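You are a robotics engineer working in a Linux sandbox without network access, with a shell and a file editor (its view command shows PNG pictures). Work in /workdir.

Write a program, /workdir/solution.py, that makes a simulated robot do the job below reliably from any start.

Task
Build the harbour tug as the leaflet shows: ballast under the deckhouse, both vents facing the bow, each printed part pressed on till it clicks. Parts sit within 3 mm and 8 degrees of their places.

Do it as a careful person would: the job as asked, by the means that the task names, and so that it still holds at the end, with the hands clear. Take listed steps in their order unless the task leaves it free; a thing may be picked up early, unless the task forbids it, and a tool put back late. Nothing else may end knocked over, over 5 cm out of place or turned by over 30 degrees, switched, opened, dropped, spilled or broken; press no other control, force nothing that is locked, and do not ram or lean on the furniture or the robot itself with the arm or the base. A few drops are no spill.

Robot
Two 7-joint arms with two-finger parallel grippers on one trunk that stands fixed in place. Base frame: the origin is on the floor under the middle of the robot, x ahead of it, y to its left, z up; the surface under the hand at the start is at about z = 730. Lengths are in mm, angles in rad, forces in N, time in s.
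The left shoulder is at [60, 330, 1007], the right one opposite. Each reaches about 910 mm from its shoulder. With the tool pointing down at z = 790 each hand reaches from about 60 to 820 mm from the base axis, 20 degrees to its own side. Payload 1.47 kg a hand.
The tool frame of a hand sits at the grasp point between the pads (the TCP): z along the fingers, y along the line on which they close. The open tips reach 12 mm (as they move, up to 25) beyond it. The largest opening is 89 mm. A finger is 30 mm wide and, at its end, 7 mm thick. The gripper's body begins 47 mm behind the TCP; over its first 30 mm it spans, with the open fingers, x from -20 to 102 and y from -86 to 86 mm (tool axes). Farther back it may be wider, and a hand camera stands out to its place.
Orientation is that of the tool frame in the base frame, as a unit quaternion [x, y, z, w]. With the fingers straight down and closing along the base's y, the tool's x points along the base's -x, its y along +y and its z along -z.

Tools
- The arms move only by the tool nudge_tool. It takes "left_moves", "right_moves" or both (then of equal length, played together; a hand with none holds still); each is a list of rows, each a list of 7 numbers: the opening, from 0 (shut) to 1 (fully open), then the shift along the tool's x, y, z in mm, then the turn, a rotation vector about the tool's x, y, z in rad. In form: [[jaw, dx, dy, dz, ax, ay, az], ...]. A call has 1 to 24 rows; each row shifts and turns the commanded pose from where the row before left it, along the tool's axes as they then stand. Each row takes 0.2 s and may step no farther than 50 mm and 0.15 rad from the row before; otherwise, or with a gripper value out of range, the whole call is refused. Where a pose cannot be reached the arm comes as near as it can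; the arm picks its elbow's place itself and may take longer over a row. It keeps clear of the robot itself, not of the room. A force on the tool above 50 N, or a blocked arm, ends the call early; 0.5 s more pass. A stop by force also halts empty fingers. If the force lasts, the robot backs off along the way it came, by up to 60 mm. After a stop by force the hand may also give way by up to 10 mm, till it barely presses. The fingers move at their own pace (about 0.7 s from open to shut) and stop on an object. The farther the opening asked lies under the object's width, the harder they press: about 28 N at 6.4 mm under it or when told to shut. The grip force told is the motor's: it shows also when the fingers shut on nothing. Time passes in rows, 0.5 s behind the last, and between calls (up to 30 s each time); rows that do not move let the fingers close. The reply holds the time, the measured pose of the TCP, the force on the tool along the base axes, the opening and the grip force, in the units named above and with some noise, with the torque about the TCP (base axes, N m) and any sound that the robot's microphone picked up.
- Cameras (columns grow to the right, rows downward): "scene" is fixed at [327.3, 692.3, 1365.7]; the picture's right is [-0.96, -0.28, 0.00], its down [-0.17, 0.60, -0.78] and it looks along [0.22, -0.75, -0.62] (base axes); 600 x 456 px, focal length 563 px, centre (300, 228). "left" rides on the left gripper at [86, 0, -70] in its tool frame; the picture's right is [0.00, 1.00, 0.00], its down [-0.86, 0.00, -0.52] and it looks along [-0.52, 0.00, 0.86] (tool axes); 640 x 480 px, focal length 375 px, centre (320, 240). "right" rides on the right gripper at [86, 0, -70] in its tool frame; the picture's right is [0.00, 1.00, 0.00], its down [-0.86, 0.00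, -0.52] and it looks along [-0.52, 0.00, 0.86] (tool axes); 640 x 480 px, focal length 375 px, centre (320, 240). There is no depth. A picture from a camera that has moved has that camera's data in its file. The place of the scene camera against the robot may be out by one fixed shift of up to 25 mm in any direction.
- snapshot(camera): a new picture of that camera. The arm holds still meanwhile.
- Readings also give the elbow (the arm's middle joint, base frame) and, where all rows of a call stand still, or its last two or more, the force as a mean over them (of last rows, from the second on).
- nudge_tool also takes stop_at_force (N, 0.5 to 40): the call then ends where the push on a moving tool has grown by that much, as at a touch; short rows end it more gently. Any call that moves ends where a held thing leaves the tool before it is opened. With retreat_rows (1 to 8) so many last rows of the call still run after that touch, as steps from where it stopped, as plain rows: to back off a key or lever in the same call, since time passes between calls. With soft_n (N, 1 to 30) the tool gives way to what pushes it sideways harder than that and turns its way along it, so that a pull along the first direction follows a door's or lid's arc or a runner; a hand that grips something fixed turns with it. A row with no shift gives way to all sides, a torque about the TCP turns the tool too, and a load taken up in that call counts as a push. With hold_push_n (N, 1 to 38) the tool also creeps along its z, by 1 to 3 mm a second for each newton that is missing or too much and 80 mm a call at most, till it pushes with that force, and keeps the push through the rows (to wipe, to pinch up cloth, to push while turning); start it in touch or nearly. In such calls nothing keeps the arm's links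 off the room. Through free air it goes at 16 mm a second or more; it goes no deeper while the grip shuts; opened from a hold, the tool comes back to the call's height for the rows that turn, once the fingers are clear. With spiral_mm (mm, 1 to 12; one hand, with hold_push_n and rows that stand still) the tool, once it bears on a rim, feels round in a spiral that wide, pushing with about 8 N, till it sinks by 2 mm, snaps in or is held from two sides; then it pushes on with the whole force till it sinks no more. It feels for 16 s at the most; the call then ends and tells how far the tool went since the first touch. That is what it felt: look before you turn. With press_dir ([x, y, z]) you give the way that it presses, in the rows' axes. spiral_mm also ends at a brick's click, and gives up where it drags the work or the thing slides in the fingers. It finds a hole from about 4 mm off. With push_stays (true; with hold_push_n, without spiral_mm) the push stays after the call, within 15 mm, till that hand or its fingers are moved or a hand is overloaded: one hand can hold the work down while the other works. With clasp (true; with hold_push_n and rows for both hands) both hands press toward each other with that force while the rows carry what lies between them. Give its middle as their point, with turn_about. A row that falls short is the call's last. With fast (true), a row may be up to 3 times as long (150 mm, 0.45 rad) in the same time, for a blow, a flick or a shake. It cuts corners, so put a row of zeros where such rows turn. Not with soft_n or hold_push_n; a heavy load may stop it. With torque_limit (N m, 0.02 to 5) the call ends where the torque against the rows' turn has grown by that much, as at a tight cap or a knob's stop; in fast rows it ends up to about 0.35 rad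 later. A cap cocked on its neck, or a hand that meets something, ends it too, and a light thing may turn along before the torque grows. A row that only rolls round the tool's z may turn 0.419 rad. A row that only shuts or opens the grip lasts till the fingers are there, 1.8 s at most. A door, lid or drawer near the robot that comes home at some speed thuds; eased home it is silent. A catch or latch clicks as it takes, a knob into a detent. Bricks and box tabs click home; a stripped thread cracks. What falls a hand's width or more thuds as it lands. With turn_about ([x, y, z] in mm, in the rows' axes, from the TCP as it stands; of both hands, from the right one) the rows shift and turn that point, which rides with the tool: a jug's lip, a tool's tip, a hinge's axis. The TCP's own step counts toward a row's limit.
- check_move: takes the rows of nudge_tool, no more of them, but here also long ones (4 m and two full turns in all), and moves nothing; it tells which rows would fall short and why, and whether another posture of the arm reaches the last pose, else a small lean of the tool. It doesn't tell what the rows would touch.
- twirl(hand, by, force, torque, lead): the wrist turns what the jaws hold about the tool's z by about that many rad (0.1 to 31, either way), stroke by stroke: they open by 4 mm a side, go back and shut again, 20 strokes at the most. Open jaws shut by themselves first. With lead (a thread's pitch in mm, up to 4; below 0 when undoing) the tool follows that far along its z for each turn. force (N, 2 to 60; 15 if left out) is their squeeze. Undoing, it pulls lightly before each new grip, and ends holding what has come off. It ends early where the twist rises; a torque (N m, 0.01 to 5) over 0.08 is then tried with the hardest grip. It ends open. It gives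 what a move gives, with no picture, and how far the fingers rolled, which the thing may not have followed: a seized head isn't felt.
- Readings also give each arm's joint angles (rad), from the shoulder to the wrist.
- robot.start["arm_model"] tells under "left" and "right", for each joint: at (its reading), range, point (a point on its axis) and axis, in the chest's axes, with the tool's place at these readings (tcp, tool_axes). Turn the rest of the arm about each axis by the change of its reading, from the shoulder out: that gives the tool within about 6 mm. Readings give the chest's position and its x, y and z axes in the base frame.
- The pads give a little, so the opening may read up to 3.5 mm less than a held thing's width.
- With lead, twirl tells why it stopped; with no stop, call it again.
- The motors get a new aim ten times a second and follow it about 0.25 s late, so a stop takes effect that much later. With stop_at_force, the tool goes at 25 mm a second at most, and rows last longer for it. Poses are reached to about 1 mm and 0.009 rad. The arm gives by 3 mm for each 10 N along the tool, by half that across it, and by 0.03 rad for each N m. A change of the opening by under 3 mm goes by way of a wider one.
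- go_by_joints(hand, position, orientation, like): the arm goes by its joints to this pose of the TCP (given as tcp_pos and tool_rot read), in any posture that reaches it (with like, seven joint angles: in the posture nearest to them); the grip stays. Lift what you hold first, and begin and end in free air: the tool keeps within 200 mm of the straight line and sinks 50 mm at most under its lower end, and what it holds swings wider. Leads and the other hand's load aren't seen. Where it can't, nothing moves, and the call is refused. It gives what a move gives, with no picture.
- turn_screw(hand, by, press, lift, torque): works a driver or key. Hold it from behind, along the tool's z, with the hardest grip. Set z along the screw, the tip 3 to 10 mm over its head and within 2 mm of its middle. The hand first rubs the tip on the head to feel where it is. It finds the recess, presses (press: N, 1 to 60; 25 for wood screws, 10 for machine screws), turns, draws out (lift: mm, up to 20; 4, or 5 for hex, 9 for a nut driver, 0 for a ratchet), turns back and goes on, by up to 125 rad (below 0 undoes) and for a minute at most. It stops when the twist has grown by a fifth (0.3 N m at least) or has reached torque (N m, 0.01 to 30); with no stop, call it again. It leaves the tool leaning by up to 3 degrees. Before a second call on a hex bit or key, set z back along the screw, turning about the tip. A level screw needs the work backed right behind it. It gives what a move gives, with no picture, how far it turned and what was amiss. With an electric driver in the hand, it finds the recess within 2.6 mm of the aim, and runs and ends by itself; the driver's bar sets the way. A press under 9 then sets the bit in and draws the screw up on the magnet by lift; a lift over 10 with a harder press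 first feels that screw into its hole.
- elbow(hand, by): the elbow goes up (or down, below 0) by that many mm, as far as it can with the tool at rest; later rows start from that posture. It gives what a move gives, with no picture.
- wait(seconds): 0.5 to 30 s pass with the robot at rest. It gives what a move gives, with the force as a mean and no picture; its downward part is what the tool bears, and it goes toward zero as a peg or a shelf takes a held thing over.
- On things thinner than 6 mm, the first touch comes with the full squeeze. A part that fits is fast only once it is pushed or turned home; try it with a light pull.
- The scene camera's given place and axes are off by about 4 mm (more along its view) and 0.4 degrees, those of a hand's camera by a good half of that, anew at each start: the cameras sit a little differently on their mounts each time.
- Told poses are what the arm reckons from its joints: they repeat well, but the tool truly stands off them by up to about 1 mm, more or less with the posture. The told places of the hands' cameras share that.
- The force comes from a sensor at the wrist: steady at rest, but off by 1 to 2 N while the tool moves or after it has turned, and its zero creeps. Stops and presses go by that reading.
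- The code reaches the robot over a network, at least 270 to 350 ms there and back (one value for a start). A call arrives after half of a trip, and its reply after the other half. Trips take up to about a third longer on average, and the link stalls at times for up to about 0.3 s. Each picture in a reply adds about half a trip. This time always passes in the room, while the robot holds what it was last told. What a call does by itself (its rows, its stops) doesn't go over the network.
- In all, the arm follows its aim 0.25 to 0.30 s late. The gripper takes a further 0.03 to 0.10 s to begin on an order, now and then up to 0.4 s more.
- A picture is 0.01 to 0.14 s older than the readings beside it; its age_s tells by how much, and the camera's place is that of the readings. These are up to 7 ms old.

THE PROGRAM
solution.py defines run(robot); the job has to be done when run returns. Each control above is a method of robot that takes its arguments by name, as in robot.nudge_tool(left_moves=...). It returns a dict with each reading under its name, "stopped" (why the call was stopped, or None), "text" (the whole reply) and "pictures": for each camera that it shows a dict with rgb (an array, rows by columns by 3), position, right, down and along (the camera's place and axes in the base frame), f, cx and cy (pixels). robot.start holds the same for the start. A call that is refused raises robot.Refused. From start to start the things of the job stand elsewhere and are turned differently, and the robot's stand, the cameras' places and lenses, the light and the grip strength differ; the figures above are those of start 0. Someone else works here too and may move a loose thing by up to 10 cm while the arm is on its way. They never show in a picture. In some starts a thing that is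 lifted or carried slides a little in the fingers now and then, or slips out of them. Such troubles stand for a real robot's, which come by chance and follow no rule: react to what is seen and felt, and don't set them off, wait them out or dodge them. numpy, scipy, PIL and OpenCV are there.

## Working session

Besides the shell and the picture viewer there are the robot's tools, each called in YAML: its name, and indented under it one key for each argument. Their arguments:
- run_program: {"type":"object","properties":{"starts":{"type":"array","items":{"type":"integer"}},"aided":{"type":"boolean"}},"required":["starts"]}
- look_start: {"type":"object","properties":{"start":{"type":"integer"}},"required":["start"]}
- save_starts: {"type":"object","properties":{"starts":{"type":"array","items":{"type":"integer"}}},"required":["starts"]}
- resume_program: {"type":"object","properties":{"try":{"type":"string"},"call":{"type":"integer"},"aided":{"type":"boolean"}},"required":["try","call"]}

Start 0 reads:
time: 0.0
left_tcp_pos: [431.7, 167.2, 1071.6]
left_tool_rot: [0.0, 1.0, 0.0, 0.001]
left_wrist_force: [0.0, 0.0, 0.0]
left_wrist_torque: [0.0, 0.0, 0.0]
left_finger_gap: 88.8
left_finger_force: 0.0
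left_joint angles: [0.688, -0.258, -0.239, 2.002, -0.061, 1.389, -2.672]
left_elbow: [47.9, 356.0, 1303.1]
right_tcp_pos: [442.4, -134.9, 1000.6]
right_tool_rot: [0.0, 1.0, 0.0, -0.001]
right_wrist_force: [0.0, 0.0, 0.0]
right_wrist_torque: [0.0, 0.0, 0.0]
right_finger_gap: 88.8
right_finger_force: 0.1
right_joint angles: [0.927, -0.169, -0.428, 2.108, -0.073, 1.19, -2.609]
right_elbow: [75.9, -345.1, 1303.9]
chest position: [0.2, 0.1, 1006.9]
chest axes: [[1.0, 0.0, 0.0], [0.0, 1.0, 0.0], [0.0, 0.0, 1.0]]
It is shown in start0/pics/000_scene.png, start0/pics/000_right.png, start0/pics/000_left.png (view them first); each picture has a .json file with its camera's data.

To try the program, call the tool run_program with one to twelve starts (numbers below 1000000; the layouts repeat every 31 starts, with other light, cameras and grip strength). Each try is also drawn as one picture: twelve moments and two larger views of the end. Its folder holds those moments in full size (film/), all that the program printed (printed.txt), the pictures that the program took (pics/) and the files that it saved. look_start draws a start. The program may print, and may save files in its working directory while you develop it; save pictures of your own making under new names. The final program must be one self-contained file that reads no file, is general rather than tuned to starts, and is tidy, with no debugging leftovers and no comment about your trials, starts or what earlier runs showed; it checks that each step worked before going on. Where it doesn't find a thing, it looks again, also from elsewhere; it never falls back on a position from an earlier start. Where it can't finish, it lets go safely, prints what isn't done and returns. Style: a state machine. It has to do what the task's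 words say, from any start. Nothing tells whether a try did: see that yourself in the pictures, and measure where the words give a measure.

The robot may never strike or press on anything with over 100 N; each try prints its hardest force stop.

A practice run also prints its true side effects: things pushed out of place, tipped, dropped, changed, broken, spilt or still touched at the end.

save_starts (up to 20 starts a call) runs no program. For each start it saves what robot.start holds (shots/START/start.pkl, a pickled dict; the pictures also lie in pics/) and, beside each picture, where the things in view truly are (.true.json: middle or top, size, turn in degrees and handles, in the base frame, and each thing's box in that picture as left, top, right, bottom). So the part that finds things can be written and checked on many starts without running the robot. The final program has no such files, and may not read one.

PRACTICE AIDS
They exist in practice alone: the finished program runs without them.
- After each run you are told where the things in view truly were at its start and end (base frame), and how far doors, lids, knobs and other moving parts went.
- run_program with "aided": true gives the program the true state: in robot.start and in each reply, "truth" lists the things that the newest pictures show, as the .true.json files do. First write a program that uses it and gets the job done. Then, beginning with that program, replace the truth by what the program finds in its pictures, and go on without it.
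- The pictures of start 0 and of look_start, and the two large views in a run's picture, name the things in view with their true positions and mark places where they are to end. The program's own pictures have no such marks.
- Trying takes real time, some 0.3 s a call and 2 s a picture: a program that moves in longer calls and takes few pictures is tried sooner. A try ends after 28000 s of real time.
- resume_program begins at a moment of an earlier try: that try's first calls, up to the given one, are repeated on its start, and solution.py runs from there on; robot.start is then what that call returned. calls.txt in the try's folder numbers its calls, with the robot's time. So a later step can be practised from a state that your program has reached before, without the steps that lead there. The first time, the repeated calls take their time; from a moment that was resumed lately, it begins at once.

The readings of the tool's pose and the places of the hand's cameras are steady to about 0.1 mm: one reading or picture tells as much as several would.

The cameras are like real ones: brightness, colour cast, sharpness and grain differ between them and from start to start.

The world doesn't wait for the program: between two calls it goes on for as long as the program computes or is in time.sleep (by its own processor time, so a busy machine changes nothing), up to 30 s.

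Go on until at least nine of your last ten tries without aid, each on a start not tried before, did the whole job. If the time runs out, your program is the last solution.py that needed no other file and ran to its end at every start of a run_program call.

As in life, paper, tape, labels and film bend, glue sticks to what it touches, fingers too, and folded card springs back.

```bash
cd /workdir; ls -laR . | head -50; cat start0/pics/*.json; nproc; free -g
```

```text
.:
total 16
drwxr-xr-x  4 agent agent 4096 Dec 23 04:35 .
drwxr-xr-x 22 root  root  4096 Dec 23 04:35 ..
drwxr-xr-x  2 agent agent 4096 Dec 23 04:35 pics
drwxr-xr-x  3 agent agent 4096 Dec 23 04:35 start0

./pics:
total 8
drwxr-xr-x 2 agent agent 4096 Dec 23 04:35 .
drwxr-xr-x 4 agent agent 4096 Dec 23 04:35 ..

./start0:
total 12
drwxr-xr-x 3 agent agent 4096 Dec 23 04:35 .
drwxr-xr-x 4 agent agent 4096 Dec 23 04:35 ..
drwxr-xr-x 2 agent agent 4096 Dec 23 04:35 pics

./start0/pics:
total 1280
drwxr-xr-x 2 agent agent   4096 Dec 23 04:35 .
drwxr-xr-x 3 agent agent   4096 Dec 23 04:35 ..
-rw-r--r-- 1 agent agent    195 Jan  1  1970 000_left.json
-rw-r--r-- 1 agent agent 378283 Jan  1  1970 000_left.png
-rw-r--r-- 1 agent agent    196 Jan  1  1970 000_right.json
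-rw-r--r-- 1 agent agent 444844 Jan  1  1970 000_right.png
-rw-r--r-- 1 agent agent    196 Jan  1  1970 000_scene.json
-rw-r--r-- 1 agent agent 458867 Jan  1  1970 000_scene.png
{"position": [345.6, 166.8, 1142.3], "right": [0.0009, 1.0, -0.0005], "down": [0.8549, -0.0005, 0.5189], "along": [0.5189, -0.0009, -0.8549], "f": 374.8, "cx": 320.0, "cy": 240.0, "age_s": 0.107}{"position": [356.7, -134.7, 1070.8], "right": [0.0007, 1.0, -0.0001], "down": [0.8571, -0.0005, 0.5152], "along": [0.5152, -0.0005, -0.8571], "f": 374.8, "cx": 320.0, "cy": 240.0, "age_s": 0.133}{"position": [327.3, 692.3, 1365.7], "right": [-0.9599, -0.2802, 0.0], "down": [-0.1743, 0.597, -0.7831], "along": [0.2194, -0.7517, -0.6219], "f": 562.8, "cx": 300.0, "cy": 228.0, "age_s": 0.135}2
               total        used        free      shared  buff/cache   available
Mem:               3           0           3           0           0           3
Swap:              0           0           0
```

View /workdir/start0/pics/000_scene.png

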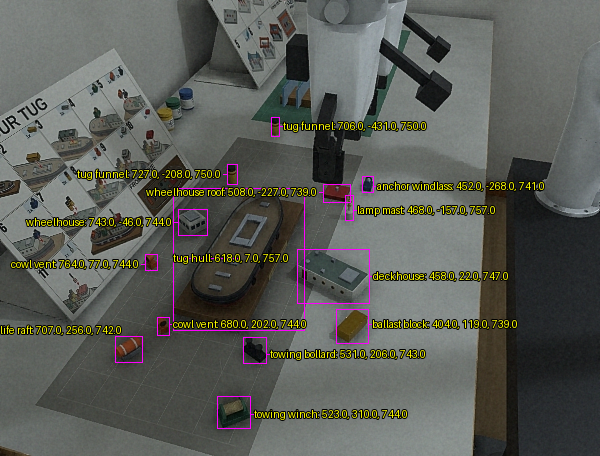

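View /workdir/start0/pics/000_right.png

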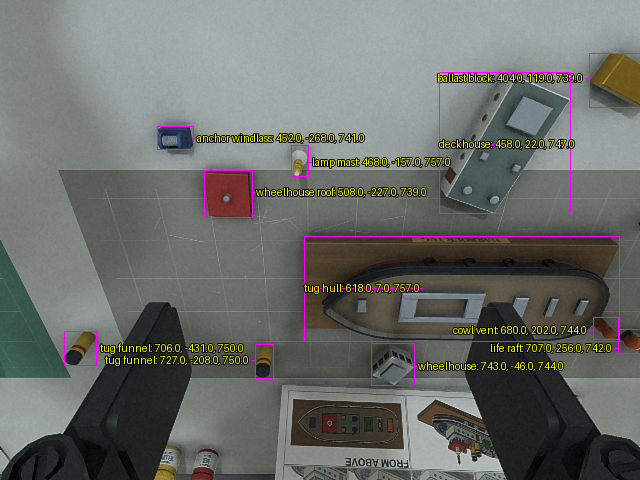

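View /workdir/start0/pics/000_left.png

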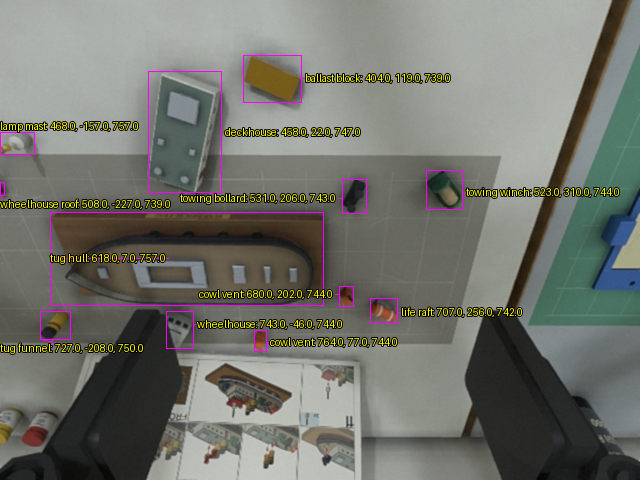

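save_starts:
  starts: [0,1,2,3,4,5,6,7,8,9,10,11,12,13,14,15,16,17,18,19]

```text
shots/0: start.pkl, pics/000_scene.true.json, pics/000_right.true.json, pics/000_left.true.json
shots/1: start.pkl, pics/000_scene.true.json, pics/000_right.true.json, pics/000_left.true.json
shots/2: start.pkl, pics/000_scene.true.json, pics/000_right.true.json, pics/000_left.true.json
shots/3: start.pkl, pics/000_scene.true.json, pics/000_right.true.json, pics/000_left.true.json
shots/4: start.pkl, pics/000_scene.true.json, pics/000_right.true.json, pics/000_left.true.json
shots/5: start.pkl, pics/000_scene.true.json, pics/000_right.true.json, pics/000_left.true.json
shots/6: start.pkl, pics/000_scene.true.json, pics/000_right.true.json, pics/000_left.true.json
shots/7: start.pkl, pics/000_scene.true.json, pics/000_right.true.json, pics/000_left.true.json
shots/8: start.pkl, pics/000_scene.true.json, pics/000_right.true.json, pics/000_left.true.json
shots/9: start.pkl, pics/000_scene.true.json, pics/000_right.true.json, pics/000_left.true.json
shots/10: start.pkl, pics/000_scene.true.json, pics/000_right.true.json, pics/000_left.true.json
shots/11: start.pkl, pics/000_scene.true.json, pics/000_right.true.json, pics/000_left.true.json
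shots/12: start.pkl, pics/000_scene.true.json, pics/000_right.true.json, pics/000_left.true.json
shots/13: start.pkl, pics/000_scene.true.json, pics/000_right.true.json, pics/000_left.true.json
shots/14: start.pkl, pics/000_scene.true.json, pics/000_right.true.json, pics/000_left.true.json
shots/15: start.pkl, pics/000_scene.true.json, pics/000_right.true.json, pics/000_left.true.json
shots/16: start.pkl, pics/000_scene.true.json, pics/000_right.true.json, pics/000_left.true.json
shots/17: start.pkl, pics/000_scene.true.json, pics/000_right.true.json, pics/000_left.true.json
shots/18: start.pkl, pics/000_scene.true.json, pics/000_right.true.json, pics/000_left.true.json
shots/19: start.pkl, pics/000_scene.true.json, pics/000_right.true.json, pics/000_left.true.json
```

look_start:
  start: 1

```text
time: 0.0
left_tcp_pos: [491.3, 210.1, 998.4]
left_tool_rot: [-0.001, 1.0, 0.0, 0.0]
left_wrist_force: [0.0, 0.0, 0.0]
left_wrist_torque: [0.0, 0.0, 0.0]
left_finger_gap: 88.7
left_finger_force: 0.0
left_joint angles: [1.801, -0.534, -1.295, 2.023, -0.529, 1.318, -2.447]
left_elbow: [140.0, 452.0, 1267.0]
right_tcp_pos: [425.3, -183.3, 1063.7]
right_tool_rot: [0.0, 1.0, 0.0, 0.001]
right_wrist_force: [0.0, 0.0, 0.0]
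right_wrist_torque: [0.0, 0.0, 0.0]
right_finger_gap: 88.7
right_finger_force: 0.1
right_joint angles: [1.443, -0.487, -0.841, 2.046, -0.36, 1.443, -2.429]
right_elbow: [86.1, -440.1, 1282.0]
chest position: [-0.3, -0.0, 1006.9]
chest axes: [[1.0, 0.0004, 0.0], [-0.0004, 1.0, 0.0], [0.0, 0.0, 1.0]]
pictures: runs/002_start1/pics/000_scene.png, runs/002_start1/pics/000_right.png, runs/002_start1/pics/000_left.png
```

```bash
cd /workdir; ls shots/0 shots/0/pics; cat shots/0/pics/000_scene.true.json; echo; cat shots/0/pics/000_left.true.json; python3 -c "
import pickle
s=pickle.load(open('shots/0/start.pkl','rb'))
for k,v in s.items():
    if k!='pictures': print(k,':',v)
print(s['pictures']['left'].keys())
"; python3 -V; pip list 2>/dev/null
```

```text
shots/0:
pics
start.pkl

shots/0/pics:
000_left.json
000_left.png
000_left.true.json
000_right.json
000_right.png
000_right.true.json
000_scene.json
000_scene.png
000_scene.true.json
{"time_s": 0.0, "things": [{"name": "tug hull", "centre": [618.0, 7.0, 757.0], "size": [324.0, 120.0, 55.0], "yaw": -91.0, "tilt": 0, "foot_top_z": [730.0, 785.0], "box": [173, 188, 304, 330]}, {"name": "ballast block", "centre": [404.0, 119.0, 739.0], "size": [50.0, 24.0, 18.0], "yaw": -113.0, "tilt": 0, "foot_top_z": [730.0, 748.0], "box": [336, 309, 368, 343]}, {"name": "deckhouse", "centre": [458.0, 22.0, 747.0], "size": [110.0, 52.0, 34.0], "yaw": 160.0, "tilt": 0, "foot_top_z": [730.0, 764.0], "box": [297, 249, 369, 303]}, {"name": "towing winch", "centre": [523.0, 310.0, 744.0], "size": [24.0, 38.0, 29.0], "yaw": -49.0, "tilt": 0, "foot_top_z": [730.0, 759.0], "box": [217, 396, 250, 428]}, {"name": "towing bollard", "centre": [531.0, 206.0, 743.0], "size": [14.0, 34.0, 26.0], "yaw": -114.0, "tilt": 0, "foot_top_z": [730.0, 755.0], "box":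 [243, 337, 266, 363]}, {"name": "life raft", "centre": [707.0, 256.0, 742.0], "size": [16.0, 38.0, 24.0], "yaw": 150.0, "tilt": 0, "foot_top_z": [730.0, 753.0], "box": [115, 336, 142, 362]}, {"name": "anchor windlass", "centre": [452.0, -268.0, 741.0], "size": [18.0, 26.0, 23.0], "yaw": 0.0, "tilt": 0, "foot_top_z": [730.0, 753.0], "box": [362, 176, 373, 192]}, {"name": "tug funnel", "centre": [727.0, -208.0, 750.0], "size": [17.0, 17.0, 40.0], "yaw": -152.0, "tilt": 0, "foot_top_z": [730.0, 770.0], "box": [227, 164, 237, 184]}, {"name": "tug funnel", "centre": [706.0, -431.0, 750.0], "size": [17.0, 17.0, 40.0], "yaw": 106.0, "tilt": 0, "foot_top_z": [730.0, 770.0], "box": [271, 117, 279, 136]}, {"name": "cowl vent", "centre": [680.0, 202.0, 744.0], "size": [13.0, 13.0, 28.0], "yaw": 139.0, "tilt": 0, "foot_top_z": [730.0, 758.0], "box": [157, 317, 169, 335]}, {"name": "cowl vent", "centre": [764.0, 77.0, 744.0], "size": [13.0, 13.0, 28.0], "yaw": 67.0, "tilt": 0, "foot_top_z": [730.0, 758.0], "box": [145, 254, 157, 270]}, {"name": "wheelhouse", "centre": [743.0, -46.0, 744.0], "size": [36.0, 40.0, 29.0], "yaw": 58.0, "tilt": 0, "foot_top_z": [730.0, 759.0], "box": [178, 209, 207, 235]}, {"name": "wheelhouse roof", "centre": [508.0, -227.0, 739.0], "size": [42.0, 46.0, 18.0], "yaw": -92.0, "tilt": 0, "foot_top_z": [730.0, 748.0], "box": [323, 184, 350, 202]}, {"name": "lamp mast", "centre": [468.0, -157.0, 757.0], "size": [15.0, 15.0, 54.0], "yaw": -13.0, "tilt": 0, "foot_top_z": [730.0, 784.0], "box": [345, 195, 353, 220]}]}
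{"time_s": 0.0, "things": [{"name": "tug hull", "centre": [618.0, 7.0, 757.0], "size": [324.0, 120.0, 55.0], "yaw": -91.0, "tilt": 0, "foot_top_z": [730.0, 785.0], "box": [50, 212, 323, 305]}, {"name": "ballast block", "centre": [404.0, 119.0, 739.0], "size": [50.0, 24.0, 18.0], "yaw": -113.0, "tilt": 0, "foot_top_z": [730.0, 748.0], "box": [243, 55, 301, 102]}, {"name": "deckhouse", "centre": [458.0, 22.0, 747.0], "size": [110.0, 52.0, 34.0], "yaw": 160.0, "tilt": 0, "foot_top_z": [730.0, 764.0], "box": [148, 71, 221, 192]}, {"name": "towing winch", "centre": [523.0, 310.0, 744.0], "size": [24.0, 38.0, 29.0], "yaw": -49.0, "tilt": 0, "foot_top_z": [730.0, 759.0], "box": [426, 170, 462, 209]}, {"name": "towing bollard", "centre": [531.0, 206.0, 743.0], "size": [14.0, 34.0, 26.0], "yaw": -114.0, "tilt": 0, "foot_top_z": [730.0, 755.0], "box": [342, 179, 366, 213]}, {"name": "life raft", "centre": [707.0, 256.0, 742.0], "size": [16.0, 38.0, 24.0], "yaw": 150.0, "tilt": 0, "foot_top_z": [730.0, 753.0], "box": [370, 298, 397, 323]}, {"name": "anchor windlass", "centre": [452.0, -268.0, 741.0], "size": [18.0, 26.0, 23.0], "yaw": 0.0, "tilt": 0, "foot_top_z": [730.0, 753.0]}, {"name": "tug funnel", "centre": [727.0, -208.0, 750.0], "size": [17.0, 17.0, 40.0], "yaw": -152.0, "tilt": 0, "foot_top_z": [730.0, 770.0], "box": [40, 311, 70, 339]}, {"name": "tug funnel", "centre": [706.0, -431.0, 750.0], "size": [17.0, 17.0, 40.0], "yaw": 106.0, "tilt": 0, "foot_top_z": [730.0, 770.0]}, {"name": "cowl vent", "centre": [680.0, 202.0, 744.0], "size": [13.0, 13.0, 28.0], "yaw": 139.0, "tilt": 0, "foot_top_z": [730.0, 758.0], "box": [339, 286, 353, 306]}, {"name": "cowl vent", "centre": [764.0, 77.0, 744.0], "size": [13.0, 13.0, 28.0], "yaw": 67.0, "tilt": 0, "foot_top_z": [730.0, 758.0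], "box": [254, 330, 266, 351]}, {"name": "wheelhouse", "centre": [743.0, -46.0, 744.0], "size": [36.0, 40.0, 29.0], "yaw": 58.0, "tilt": 0, "foot_top_z": [730.0, 759.0], "box": [166, 311, 193, 348]}, {"name": "wheelhouse roof", "centre": [508.0, -227.0, 739.0], "size": [42.0, 46.0, 18.0], "yaw": -92.0, "tilt": 0, "foot_top_z": [730.0, 748.0], "box": [0, 182, 4, 195]}, {"name": "lamp mast", "centre": [468.0, -157.0, 757.0], "size": [15.0, 15.0, 54.0], "yaw": -13.0, "tilt": 0, "foot_top_z": [730.0, 784.0], "box": [0, 132, 34, 154]}]}stopped : None
text : time: 0.0
left_tcp_pos: [431.7, 167.2, 1071.6]
left_tool_rot: [0.0, 1.0, 0.0, 0.001]
left_wrist_force: [0.0, 0.0, 0.0]
left_wrist_torque: [0.0, 0.0, 0.0]
left_finger_gap: 88.8
left_finger_force: 0.0
left_joint angles: [0.688, -0.258, -0.239, 2.002, -0.061, 1.389, -2.672]
left_elbow: [47.9, 356.0, 1303.1]
right_tcp_pos: [442.4, -134.9, 1000.6]
right_tool_rot: [0.0, 1.0, 0.0, -0.001]
right_wrist_force: [0.0, 0.0, 0.0]
right_wrist_torque: [0.0, 0.0, 0.0]
right_finger_gap: 88.8
right_finger_force: 0.1
right_joint angles: [0.927, -0.169, -0.428, 2.108, -0.073, 1.19, -2.609]
right_elbow: [75.9, -345.1, 1303.9]
chest position: [0.2, 0.1, 1006.9]
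chest axes: [[1.0, 0.0, 0.0], [0.0, 1.0, 0.0], [0.0, 0.0, 1.0]]
time : 0.0
left_tcp_pos : [431.7, 167.2, 1071.6]
left_tool_rot : [0.0, 1.0, 0.0, 0.001]
left_wrist_force : [0.0, 0.0, 0.0]
left_wrist_torque : [0.0, 0.0, 0.0]
left_finger_gap : 88.8
left_finger_force : 0.0
left_joint angles : [0.688, -0.258, -0.239, 2.002, -0.061, 1.389, -2.672]
left_elbow : [47.9, 356.0, 1303.1]
right_tcp_pos : [442.4, -134.9, 1000.6]
right_tool_rot : [0.0, 1.0, 0.0, -0.001]
right_wrist_force : [0.0, 0.0, 0.0]
right_wrist_torque : [0.0, 0.0, 0.0]
right_finger_gap : 88.8
right_finger_force : 0.1
right_joint angles : [0.927, -0.169, -0.428, 2.108, -0.073, 1.19, -2.609]
right_elbow : [75.9, -345.1, 1303.9]
chest position : [0.2, 0.1, 1006.9]
chest axes : [[1.0, 0.0, 0.0], [0.0, 1.0, 0.0], [0.0, 0.0, 1.0]]
arm_model : {'left': {'at': [0.68836, -0.25779, -0.23841, 2.00172, -0.06196, 1.38893, -2.67297], 'range': [[-3.05433, 3.05433], [-2.02458, 2.05949], [-3.05433, 3.05433], [-0.05236, 3.15905], [-3.05433, 3.05433], [-1.65806, 3.10669], [-3.05433, 3.05433]], 'point': [[60.0, 330.0, 0.0], [60.0, 330.0, 0.0], [2.3, 377.5, 283.3], [48.3, 355.7, 296.3], [363.4, 201.5, 311.2], [363.4, 201.5, 311.2], [431.4, 167.1, 214.4]], 'axis': [[0.0, 0.0, -1.0], [0.6353, 0.7723, 0.0], [0.1969, -0.162, -0.9669], [0.441, 0.8955, -0.0602], [-0.8778, 0.4444, 0.1788], [0.4517, 0.8921, 0.0007], [-0.0022, 0.0004, 1.0]], 'slides': [False, False, False, False, False, False, False], 'tcp': [431.7, 167.1, 64.6], 'tool_axes': [[-1.0, 0.0, -0.0022], [0.0, 1.0, -0.0004], [0.0022, -0.0004, -1.0]]}, 'right': {'at': [0.92729, -0.16877, -0.42743, 2.10836, -0.074, 1.19014, -2.60892], 'range': [[-3.05433, 3.05433], [-2.02458, 2.05949], [-3.05433, 3.05433], [-0.05236, 3.15905], [-3.05433, 3.05433], [-1.65806, 3.10669], [-3.05433, 3.05433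]], 'point': [[60.0, -330.0, 0.0], [60.0, -330.0, 0.0], [30.5, -369.4, 288.8], [76.1, -344.8, 296.9], [377.5, -173.6, 240.7], [377.5, -173.6, 240.7], [442.8, -134.9, 143.5]], 'axis': [[0.0, 0.0, 1.0], [-0.8, 0.6, 0.0], [-0.1008, -0.1344, 0.9858], [-0.4829, 0.8729, 0.0696], [0.7988, 0.4717, -0.3734], [-0.508, 0.8613, 0.0011], [-0.0022, 0.0, -1.0]], 'slides': [False, False, False, False, False, False, False], 'tcp': [442.4, -135.0, -6.3], 'tool_axes': [[-1.0, -0.0002, 0.0022], [-0.0002, 1.0, 0.0], [-0.0022, 0.0, -1.0]]}}
dict_keys(['position', 'right', 'down', 'along', 'f', 'cx', 'cy', 'age_s', 'rgb'])
Python 3.13.15
```

View /workdir/runs/002_start1/pics/000_scene.png

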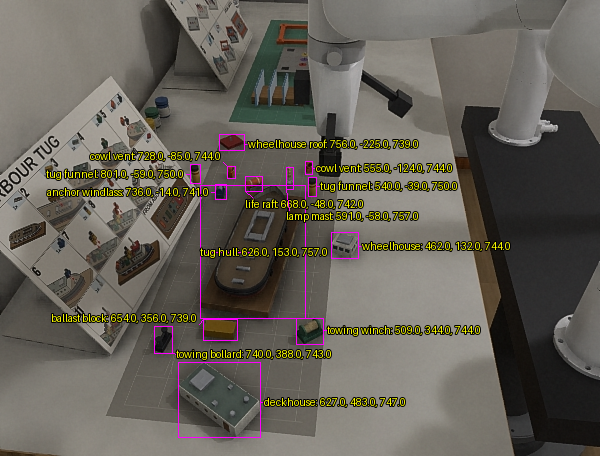

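save_starts:
  starts: [20,21,22,23,24,25,26,27,28,29,30]

```text
shots/20: start.pkl, pics/000_scene.true.json, pics/000_right.true.json, pics/000_left.true.json
shots/21: start.pkl, pics/000_scene.true.json, pics/000_right.true.json, pics/000_left.true.json
shots/22: start.pkl, pics/000_scene.true.json, pics/000_right.true.json, pics/000_left.true.json
shots/23: start.pkl, pics/000_scene.true.json, pics/000_right.true.json, pics/000_left.true.json
shots/24: start.pkl, pics/000_scene.true.json, pics/000_right.true.json, pics/000_left.true.json
shots/25: start.pkl, pics/000_scene.true.json, pics/000_right.true.json, pics/000_left.true.json
shots/26: start.pkl, pics/000_scene.true.json, pics/000_right.true.json, pics/000_left.true.json
shots/27: start.pkl, pics/000_scene.true.json, pics/000_right.true.json, pics/000_left.true.json
shots/28: start.pkl, pics/000_scene.true.json, pics/000_right.true.json, pics/000_left.true.json
shots/29: start.pkl, pics/000_scene.true.json, pics/000_right.true.json, pics/000_left.true.json
shots/30: start.pkl, pics/000_scene.true.json, pics/000_right.true.json, pics/000_left.true.json
```

View /workdir/dev/scenes0.png

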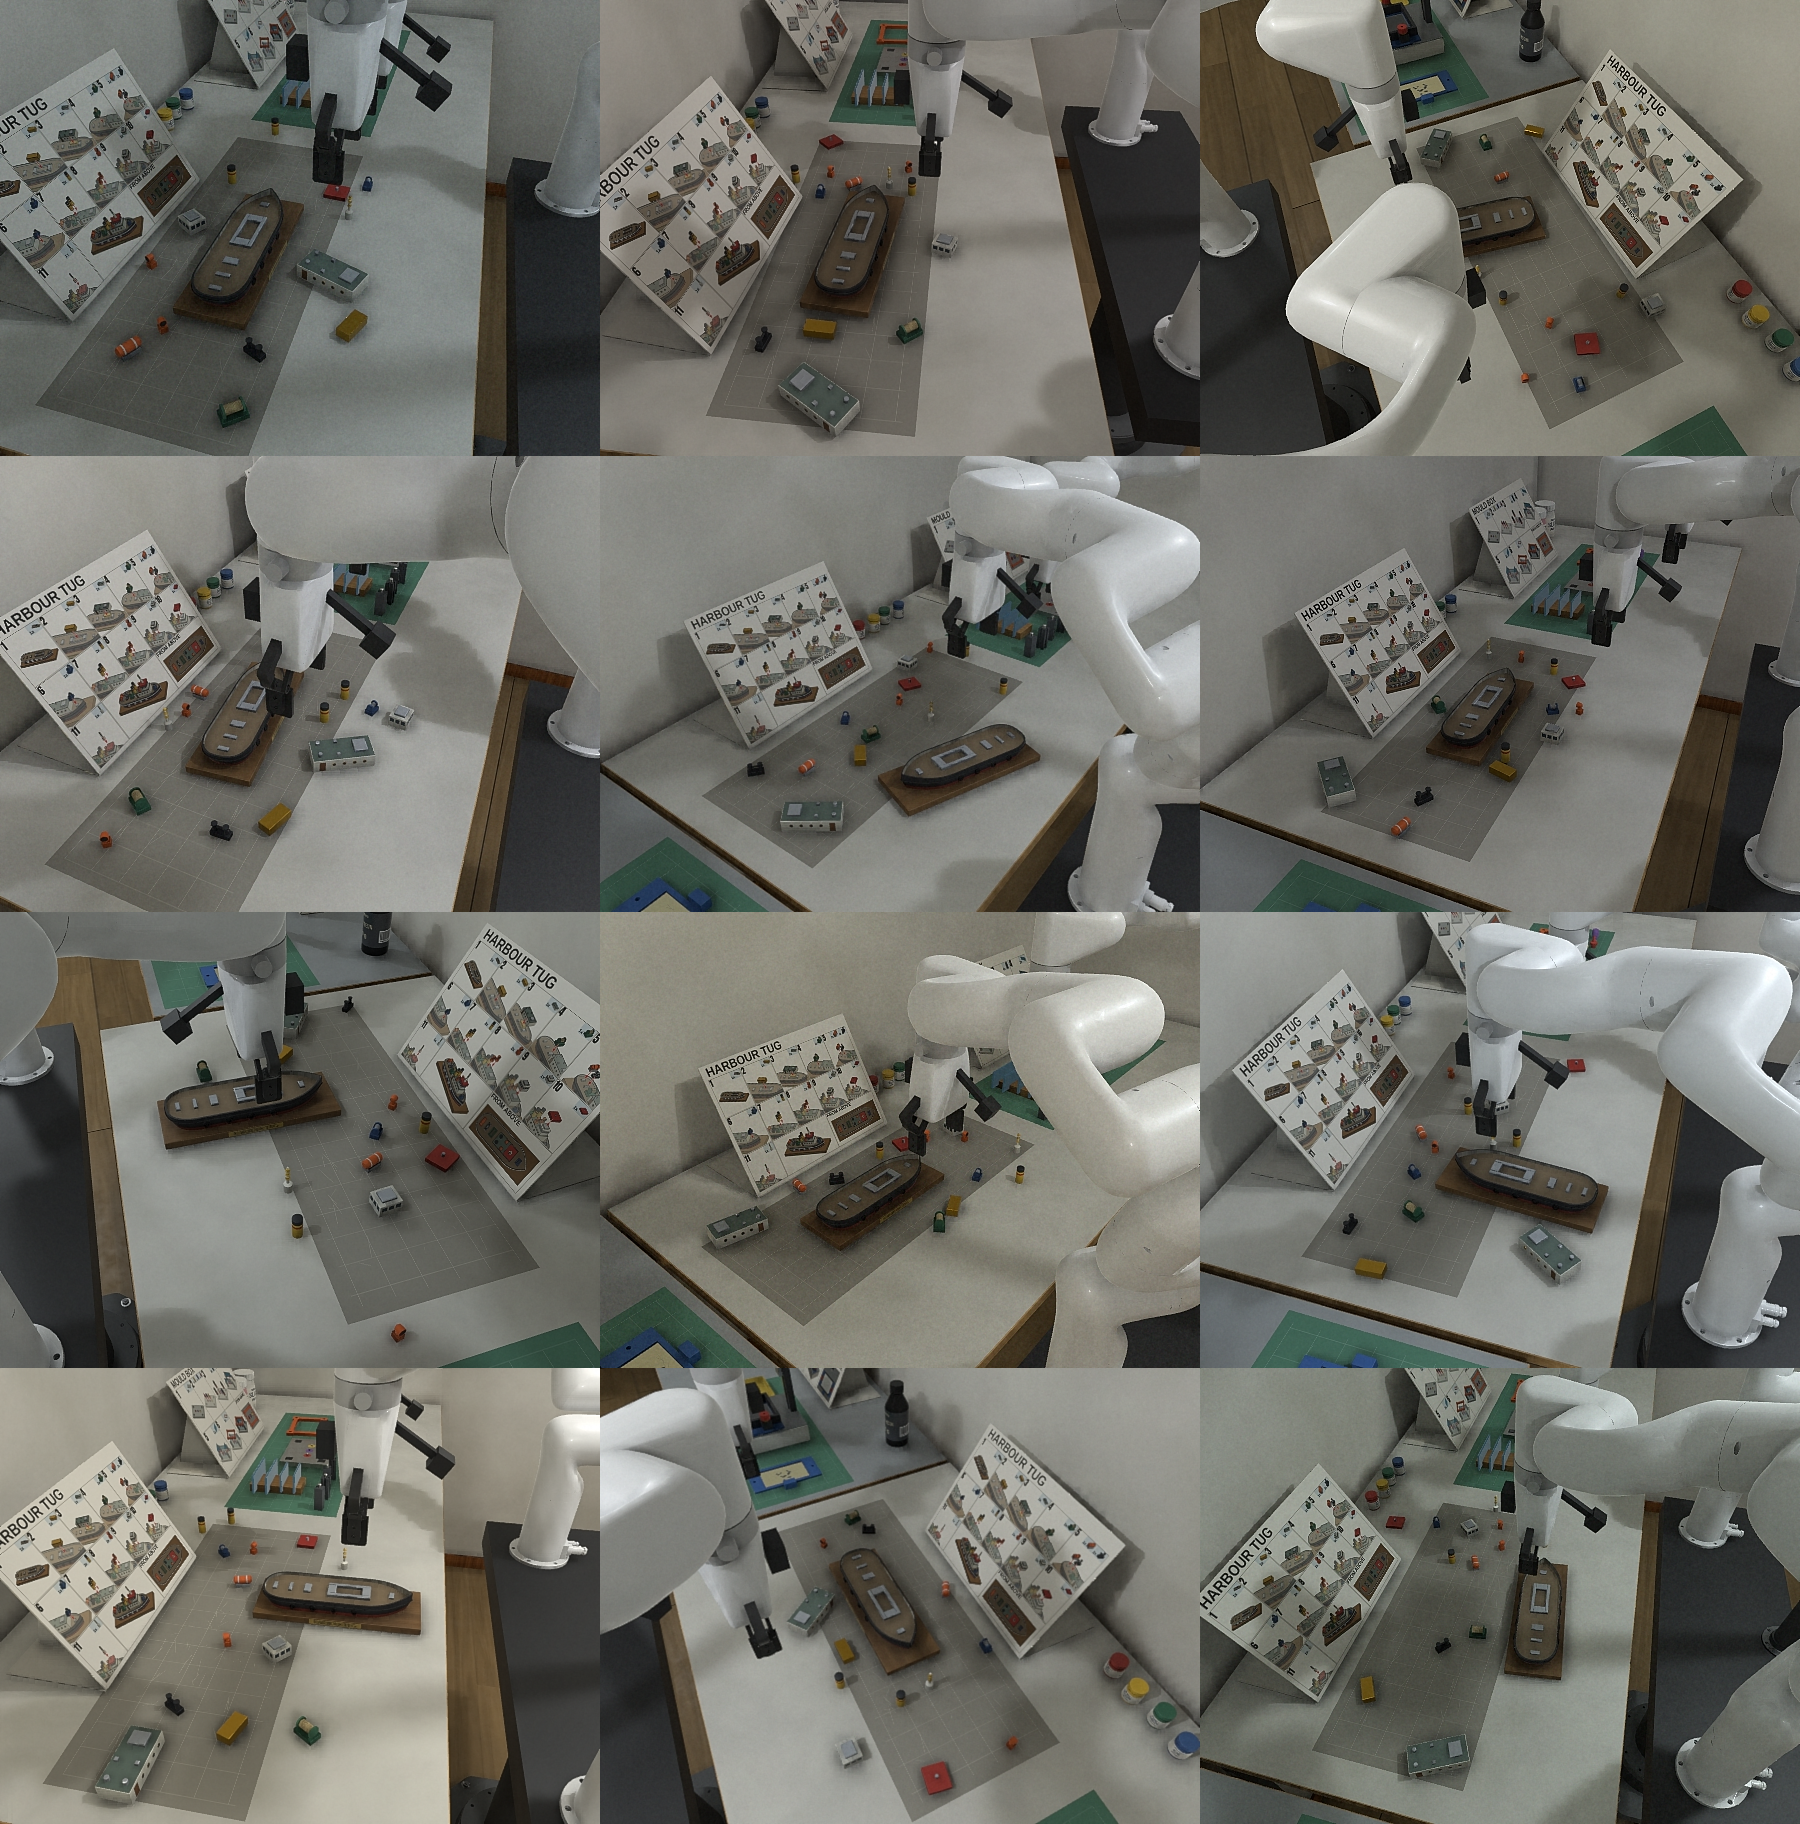

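```bash
cd /workdir; cat > dev/base.py <<'E'
import numpy as np, cv2, pickle, time
from scipy.spatial.transform import Rotation as Rot
def down(yaw, tilt=0.0):
    """fingers down; yaw 0: camera on robot side"""
    return Rot.from_euler('z',yaw).as_matrix()@np.diag([-1.,1,-1])@Rot.from_euler('y',tilt).as_matrix()
class Dev:
    def __init__(s,robot):
        s.r=robot; s.last=robot.start; s.jaw={'left':1.,'right':1.}; s.n=0; s.log=[]
    def pose(s,h):
        return np.array(s.last[h+'_tcp_pos']),Rot.from_quat(s.last[h+'_tool_rot']).as_matrix()
    def rows(s,h,p,R,jaw,step=45,astep=0.14):
        p0,R0=s.pose(h); p=np.array(p,float)
        rv=Rot.from_matrix(R0.T@R).as_rotvec()
        n=int(max(1,np.ceil(np.linalg.norm(p-p0)/step),np.ceil(np.linalg.norm(rv)/astep)))
        out=[];Rc=R0
        for i in range(n):
            out.append([jaw,*(Rc.T@(p-p0)/n),*(rv/n)]); Rc=Rc@Rot.from_rotvec(rv/n).as_matrix()
        return [[float(x) for x in r] for r in out]
    def move(s,h,p,R,jaw=None,step=45,**kw):
        if jaw is not None: s.jaw[h]=jaw
        rows=s.rows(h,p,R,s.jaw[h],step)
        for i in range(0,len(rows),24):
            s.last=s.r.nudge_tool(**{h+'_moves':rows[i:i+24]},**kw)
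            if s.last['stopped']: print('stopped',s.last['stopped']); break
        q,Q=s.pose(h)
        print(h,'err',np.round(q-p,1),np.round(Rot.from_matrix(R.T@Q).as_rotvec(),3),'t',s.last['time'],'pics',list(s.last.get('pictures',{})), s.last[h+'_joint angles'])
        return s.last
    def snap(s,cam,name):
        r=s.r.snapshot(camera=cam); p=r['pictures'][cam]
        pickle.dump(dict(pic=p,truth=r.get('truth'),read={k:v for k,v in s.last.items() if k!='pictures'}),open(f'{name}.pkl','wb'))
        cv2.imwrite(f'{name}.png',p['rgb'][:,:,::-1]); return p
    def look(s,h,target,dist,yaw,tilt,name):
        R=down(yaw,tilt); al=R@np.array([-0.515,0,0.857]); cam=np.array(target)-al*dist
        s.move(h,cam-R@np.array([86,0,-70.]),R); return s.snap(h,name)
E
cat > dev/e1.py <<'E'
def run(robot):
    d=Dev(robot)
    print(dir(robot))
    d.move('right',[400,-350,1000],down(0))
    print(d.last['text']); print(d.last.keys())
    d.look('left',[880,0,850],330,0,-0.35,'leaf_all')
    k=0
    for z,x in ((910,920),(850,880),(780,835)):
        for y in (130,0,-130):
            d.look('left',[x,y,z],190,0,-0.35,f'leaf{k}'); k+=1
E
cat dev/base.py dev/e1.py > solution.py
python3 - <<'E'
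import json,numpy as np
c=json.load(open('/workdir/start0/pics/000_scene.json'))
def ray(u,v): return np.array(c['along'])+np.array(c['right'])*(u-c['cx'])/c['f']+np.array(c['down'])*(v-c['cy'])/c['f']
for u,v in ((73,319),(201,173)):
    r=ray(u,v); print(np.array(c['position'])+r*(730-c['position'][2])/r[2])
r=ray(112,49); print(np.array(c['position'])+r*(-190-c['position'][1])/r[1])
E
```

```text
[818.50687573 231.86193514 730.        ]
[ 799.71280948 -194.45569938  730.        ]
[ 946.88761943 -190.          977.7766456 ]
```

```bash
cd /workdir; cat > dev/e1.py <<'E'
def run(robot):
    d=Dev(robot)
    print(dir(robot))
    d.move('right',[350,-400,1000],down(0))
    print(d.last['text']); print(d.last.keys())
    d.look('left',[880,20,850],340,0,0.45,'leaf_all')
    k=0
    for z,x in ((915,910),(850,875),(780,835)):
        for y in (150,20,-110):
            d.look('left',[x,y,z],185,0,0.45,f'leaf{k}'); k+=1
E
cat dev/base.py dev/e1.py > solution.py; python3 -c "
import sys; sys.path.insert(0,'dev')
from base import *
print(down(0,0.45)@np.array([-0.515,0,0.857]), down(0,0.45)[:,2])
print(down(0,-0.45)@np.array([-0.515,0,0.857]), down(0,-0.45)[:,2])"
```

```text
[ 0.09096479  0.         -0.99569042] [-0.43496553  0.         -0.9004471 ]
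[ 0.83649572  0.         -0.54767592] [ 0.43496553  0.         -0.9004471 ]
```

```bash
cd /workdir; sed -i 's/0,0.45,/0,-0.45,/' dev/e1.py; cat dev/base.py dev/e1.py > solution.py
```

```text
(no output)
```

run_program:
  starts: [0]
  aided: true

```text
start 0: the program ran to its end; ended at 26 s after 21 calls; force stops 0; side effects: none; picture: runs/004_start0/film.png
truly, at the start (base frame, mm): tug hull middle [618.0, 7.0, 757.0], turned -91.0 degrees; ballast block middle [404.0, 119.0, 739.0], turned -113.0 degrees; deckhouse middle [458.0, 22.0, 747.0], turned 160.0 degrees; towing winch middle [523.0, 310.0, 744.0], turned -49.0 degrees; towing bollard middle [531.0, 206.0, 743.0], turned -114.0 degrees; life raft middle [707.0, 256.0, 742.0], turned 150.0 degrees; anchor windlass middle [452.0, -268.0, 741.0], turned 0.0 degrees; tug funnel middle [727.0, -208.0, 750.0], turned -152.0 degrees; tug funnel middle [706.0, -431.0, 750.0], turned 106.0 degrees; cowl vent middle [680.0, 202.0, 744.0], turned 139.0 degrees; cowl vent middle [764.0, 77.0, 744.0], turned 67.0 degrees; wheelhouse middle [743.0, -46.0, 744.0], turned 58.0 degrees; wheelhouse roof middle [508.0, -227.0, 739.0], turned -92.0 degrees; lamp mast middle [468.0, -157.0, 757.0], turned -13.0 degrees
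truly, at the end (base frame, mm): tug hull middle [618.0, 7.0, 757.0], turned -91.0 degrees; ballast block middle [404.0, 119.0, 739.0], turned -113.0 degrees; deckhouse middle [458.0, 22.0, 747.0], turned 160.0 degrees; towing winch middle [523.0, 310.0, 744.0], turned -49.0 degrees; towing bollard middle [531.0, 206.0, 743.0], turned -114.0 degrees; life raft middle [707.0, 256.0, 742.0], turned 150.0 degrees; anchor windlass middle [452.0, -268.0, 741.0], turned 0.0 degrees; tug funnel middle [727.0, -208.0, 750.0], turned -152.0 degrees; tug funnel middle [706.0, -431.0, 750.0], turned 106.0 degrees; cowl vent middle [680.0, 202.0, 744.0], turned 139.0 degrees; cowl vent middle [764.0, 77.0, 744.0], turned 67.0 degrees; wheelhouse middle [743.0, -46.0, 744.0], turned 58.0 degrees; wheelhouse roof middle [508.0, -227.0, 739.0], turned -92.0 degrees; lamp mast middle [468.0, -157.0, 757.0], turned -13.0 degrees; harbour tug leaflet middle [902.0, 14.0, 863.0], turned -94.0 degrees; corner post middle [536.0, -519.0, 766.0], turned 82.0 degrees
ght err [0.8 0.1 0.7] [-0.002  0.002  0.   ] t 3.0 pics [] [0.62, -0.81, -0.646, 2.464, -0.457, 1.396, -2.916]
time: 3.0
left_tcp_pos: [431.8, 167.2, 1071.5]
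left_tool_rot: [0.0, 1.0, 0.0, 0.001]
left_wrist_force: [0.1, -0.2, 0.0]
left_wrist_torque: [0.02, 0.01, 0.0]
left_finger_gap: 88.8
left_finger_force: 0.0
left_joint angles: [0.688, -0.258, -0.239, 2.002, -0.063, 1.389, -2.672]
left_elbow: [47.9, 356.0, 1303.1]
right_tcp_pos: [350.8, -399.9, 1000.7]
right_tool_rot: [0.0, 1.0, 0.001, -0.001]
right_wrist_force: [0.0, -0.1, 0.1]
right_wrist_torque: [0.0, -0.01, 0.01]
right_finger_gap: 88.8
right_finger_force: 0.1
right_joint angles: [0.62, -0.81, -0.646, 2.464, -0.457, 1.396, -2.916]
right_elbow: [-71.0, -462.2, 1239.1]
right joints allow a turn about the tool's z of: [6.283, -1.047]
chest position: [0.2, 0.1, 1006.9]
chest axes: [[1.0, 0.0, 0.0], [0.0, 1.0, 0.0], [0.0, 0.0, 1.0]]
dict_keys(['stopped', 'text', 'time', 'left_tcp_pos', 'left_tool_rot', 'left_wrist_force', 'left_wrist_torque', 'left_finger_gap', 'left_finger_force', 'left_joint angles', 'left_elbow', 'right_tcp_pos', 'right_tool_rot', 'right_wrist_force', 'right_wrist_torque', 'right_finger_gap', 'right_finger_force', 'right_joint angles', 'right_elbow', "right joints allow a turn about the tool's z of", 'chest position', 'chest axes', 'truth', 'pictures'])
left err [-0.2 -0.7  0.9] [0.003 0.004 0.003] t 5.3 pics [] [0.644, 0.562, -0.199, 1.3, -0.126, 0.894, -2.59]
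left err [-32.8 -24.2   3.5] [-0.004 -0.004 -0.001] t 8.2 pics [] [0.326, 1.127, -0.161, 0.382, 0.017, 1.199, -2.852]
left err [-33.6 104.3   3.6] [-0.004 -0.004 -0.001] t 9.8 pics [] [0.33, 1.126, -0.161, 0.386, 0.016, 1.197, -2.85]
left err [-33.7 232.    3.7] [-0.004 -0.006 -0.001] t 11.5 pics [] [0.333, 1.124, -0.161, 0.391, 0.014, 1.196, -2.847]
left err [ 0.2 -1.8  2.6] [0.011 0.    0.002] t 13.5 pics [] [0.319, 0.929, -0.127, 0.932, -0.003, 0.846, -2.878]
left err [-0.5 52.2 -1.5] [-0.005 -0.002 -0.005] t 15.4 pics [] [0.398, 1.192, -0.141, 0.466, -0.04, 1.066, -2.749]
left err [ -1.7 178.3  -3. ] [-0.005 -0.002 -0.005] t 17.1 pics [] [0.4, 1.227, -0.143, 0.403, -0.037, 1.094, -2.745]
left err [0.2 0.  0.1] [ 0.004 -0.002  0.001] t 20.2 pics [] [0.314, 0.812, -0.073, 1.344, -0.117, 0.552, -2.784]
left err [0.5 1.8 0.2] [-0.003  0.002 -0.003] t 23.1 pics [] [0.485, 1.035, -0.089, 0.935, -0.168, 0.775, -2.587]
left err [-1.  78.5  0.3] [-0.002  0.002  0.002] t 25.3 pics [] [0.536, 1.333, -0.11, 0.387, -0.133, 1.035, -2.569]
```

```bash
cd /workdir; ls runs/004_start0 runs/004_start0/*/ | head -80; cat runs/004_start0/calls.txt | head; head -3 runs/004_start0/printed.txt
```

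```text
runs/004_start0:
calls.txt
film
film.png
leaf0.pkl
leaf0.png
leaf1.pkl
leaf1.png
leaf2.pkl
leaf2.png
leaf3.pkl
leaf3.png
leaf4.pkl
leaf4.png
leaf5.pkl
leaf5.png
leaf6.pkl
leaf6.png
leaf7.pkl
leaf7.png
leaf8.pkl
leaf8.png
leaf_all.pkl
leaf_all.png
pics
printed.txt
solution.py

runs/004_start0/film/:
00_0s.png
01_0s.png
02_5s.png
03_5s.png
04_11s.png
05_11s.png
06_17s.png
07_17s.png
08_23s.png
09_23s.png
10_26s.png
11_26s.png

runs/004_start0/pics/:
000_left.json
000_left.png
000_right.json
000_right.png
000_scene.json
000_scene.png
004_left.json
004_left.png
006_left.json
006_left.png
008_left.json
008_left.png
011_left.json
011_left.png
013_left.json
013_left.png
015_left.json
015_left.png
018_left.json
018_left.png
020_left.json
020_left.png
023_left.json
023_left.png
025_left.json
025_left.png
1 3.0 s nudge_tool
2 5.3 s nudge_tool
3 5.7 s snapshot
4 8.2 s nudge_tool
5 8.5 s snapshot
6 9.8 s nudge_tool
7 10.2 s snapshot
8 11.5 s nudge_tool
9 11.8 s snapshot
10 13.5 s nudge_tool
['Refused', '__class__', '__delattr__', '__dict__', '__dir__', '__doc__', '__eq__', '__firstlineno__', '__format__', '__ge__', '__getattr__', '__getattribute__', '__getstate__', '__gt__', '__hash__', '__init__', '__init_subclass__', '__le__', '__lt__', '__module__', '__ne__', '__new__', '__reduce__', '__reduce_ex__', '__repr__', '__setattr__', '__sizeof__', '__static_attributes__', '__str__', '__subclasshook__', '__weakref__', '_answer', '_n', 'start']
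right err [0.8 0.1 0.7] [-0.002  0.002  0.   ] t 3.0 pics [] [0.62, -0.81, -0.646, 2.464, -0.457, 1.396, -2.916]
time: 3.0
```

```bash
cd /workdir; cat > dev/mont.py <<'E'
import sys,cv2,numpy as np
out=sys.argv[1]; cols=int(sys.argv[2]); sc=float(sys.argv[3])
ims=[cv2.imread(f) for f in sys.argv[4:]]
ims=[cv2.resize(i,None,fx=abs(sc),fy=abs(sc),interpolation=cv2.INTER_CUBIC if abs(sc)>1 else cv2.INTER_AREA) for i in ims]
if sc<0: ims=[i[::-1,::-1] for i in ims]
h=max(i.shape[0] for i in ims); w=max(i.shape[1] for i in ims)
ims=[np.pad(i,((0,h-i.shape[0]),(0,w-i.shape[1]),(0,0))) for i in ims]
while len(ims)%cols: ims.append(np.zeros_like(ims[0]))
cv2.imwrite(out,np.vstack([np.hstack(ims[i:i+cols]) for i in range(0,len(ims),cols)]))
E
R=runs/004_start0; python3 dev/mont.py dev/m.png 2 -1.5 $R/leaf_all.png $R/leaf0.png $R/leaf4.png $R/leaf7.png
```

```text
(no output)
```

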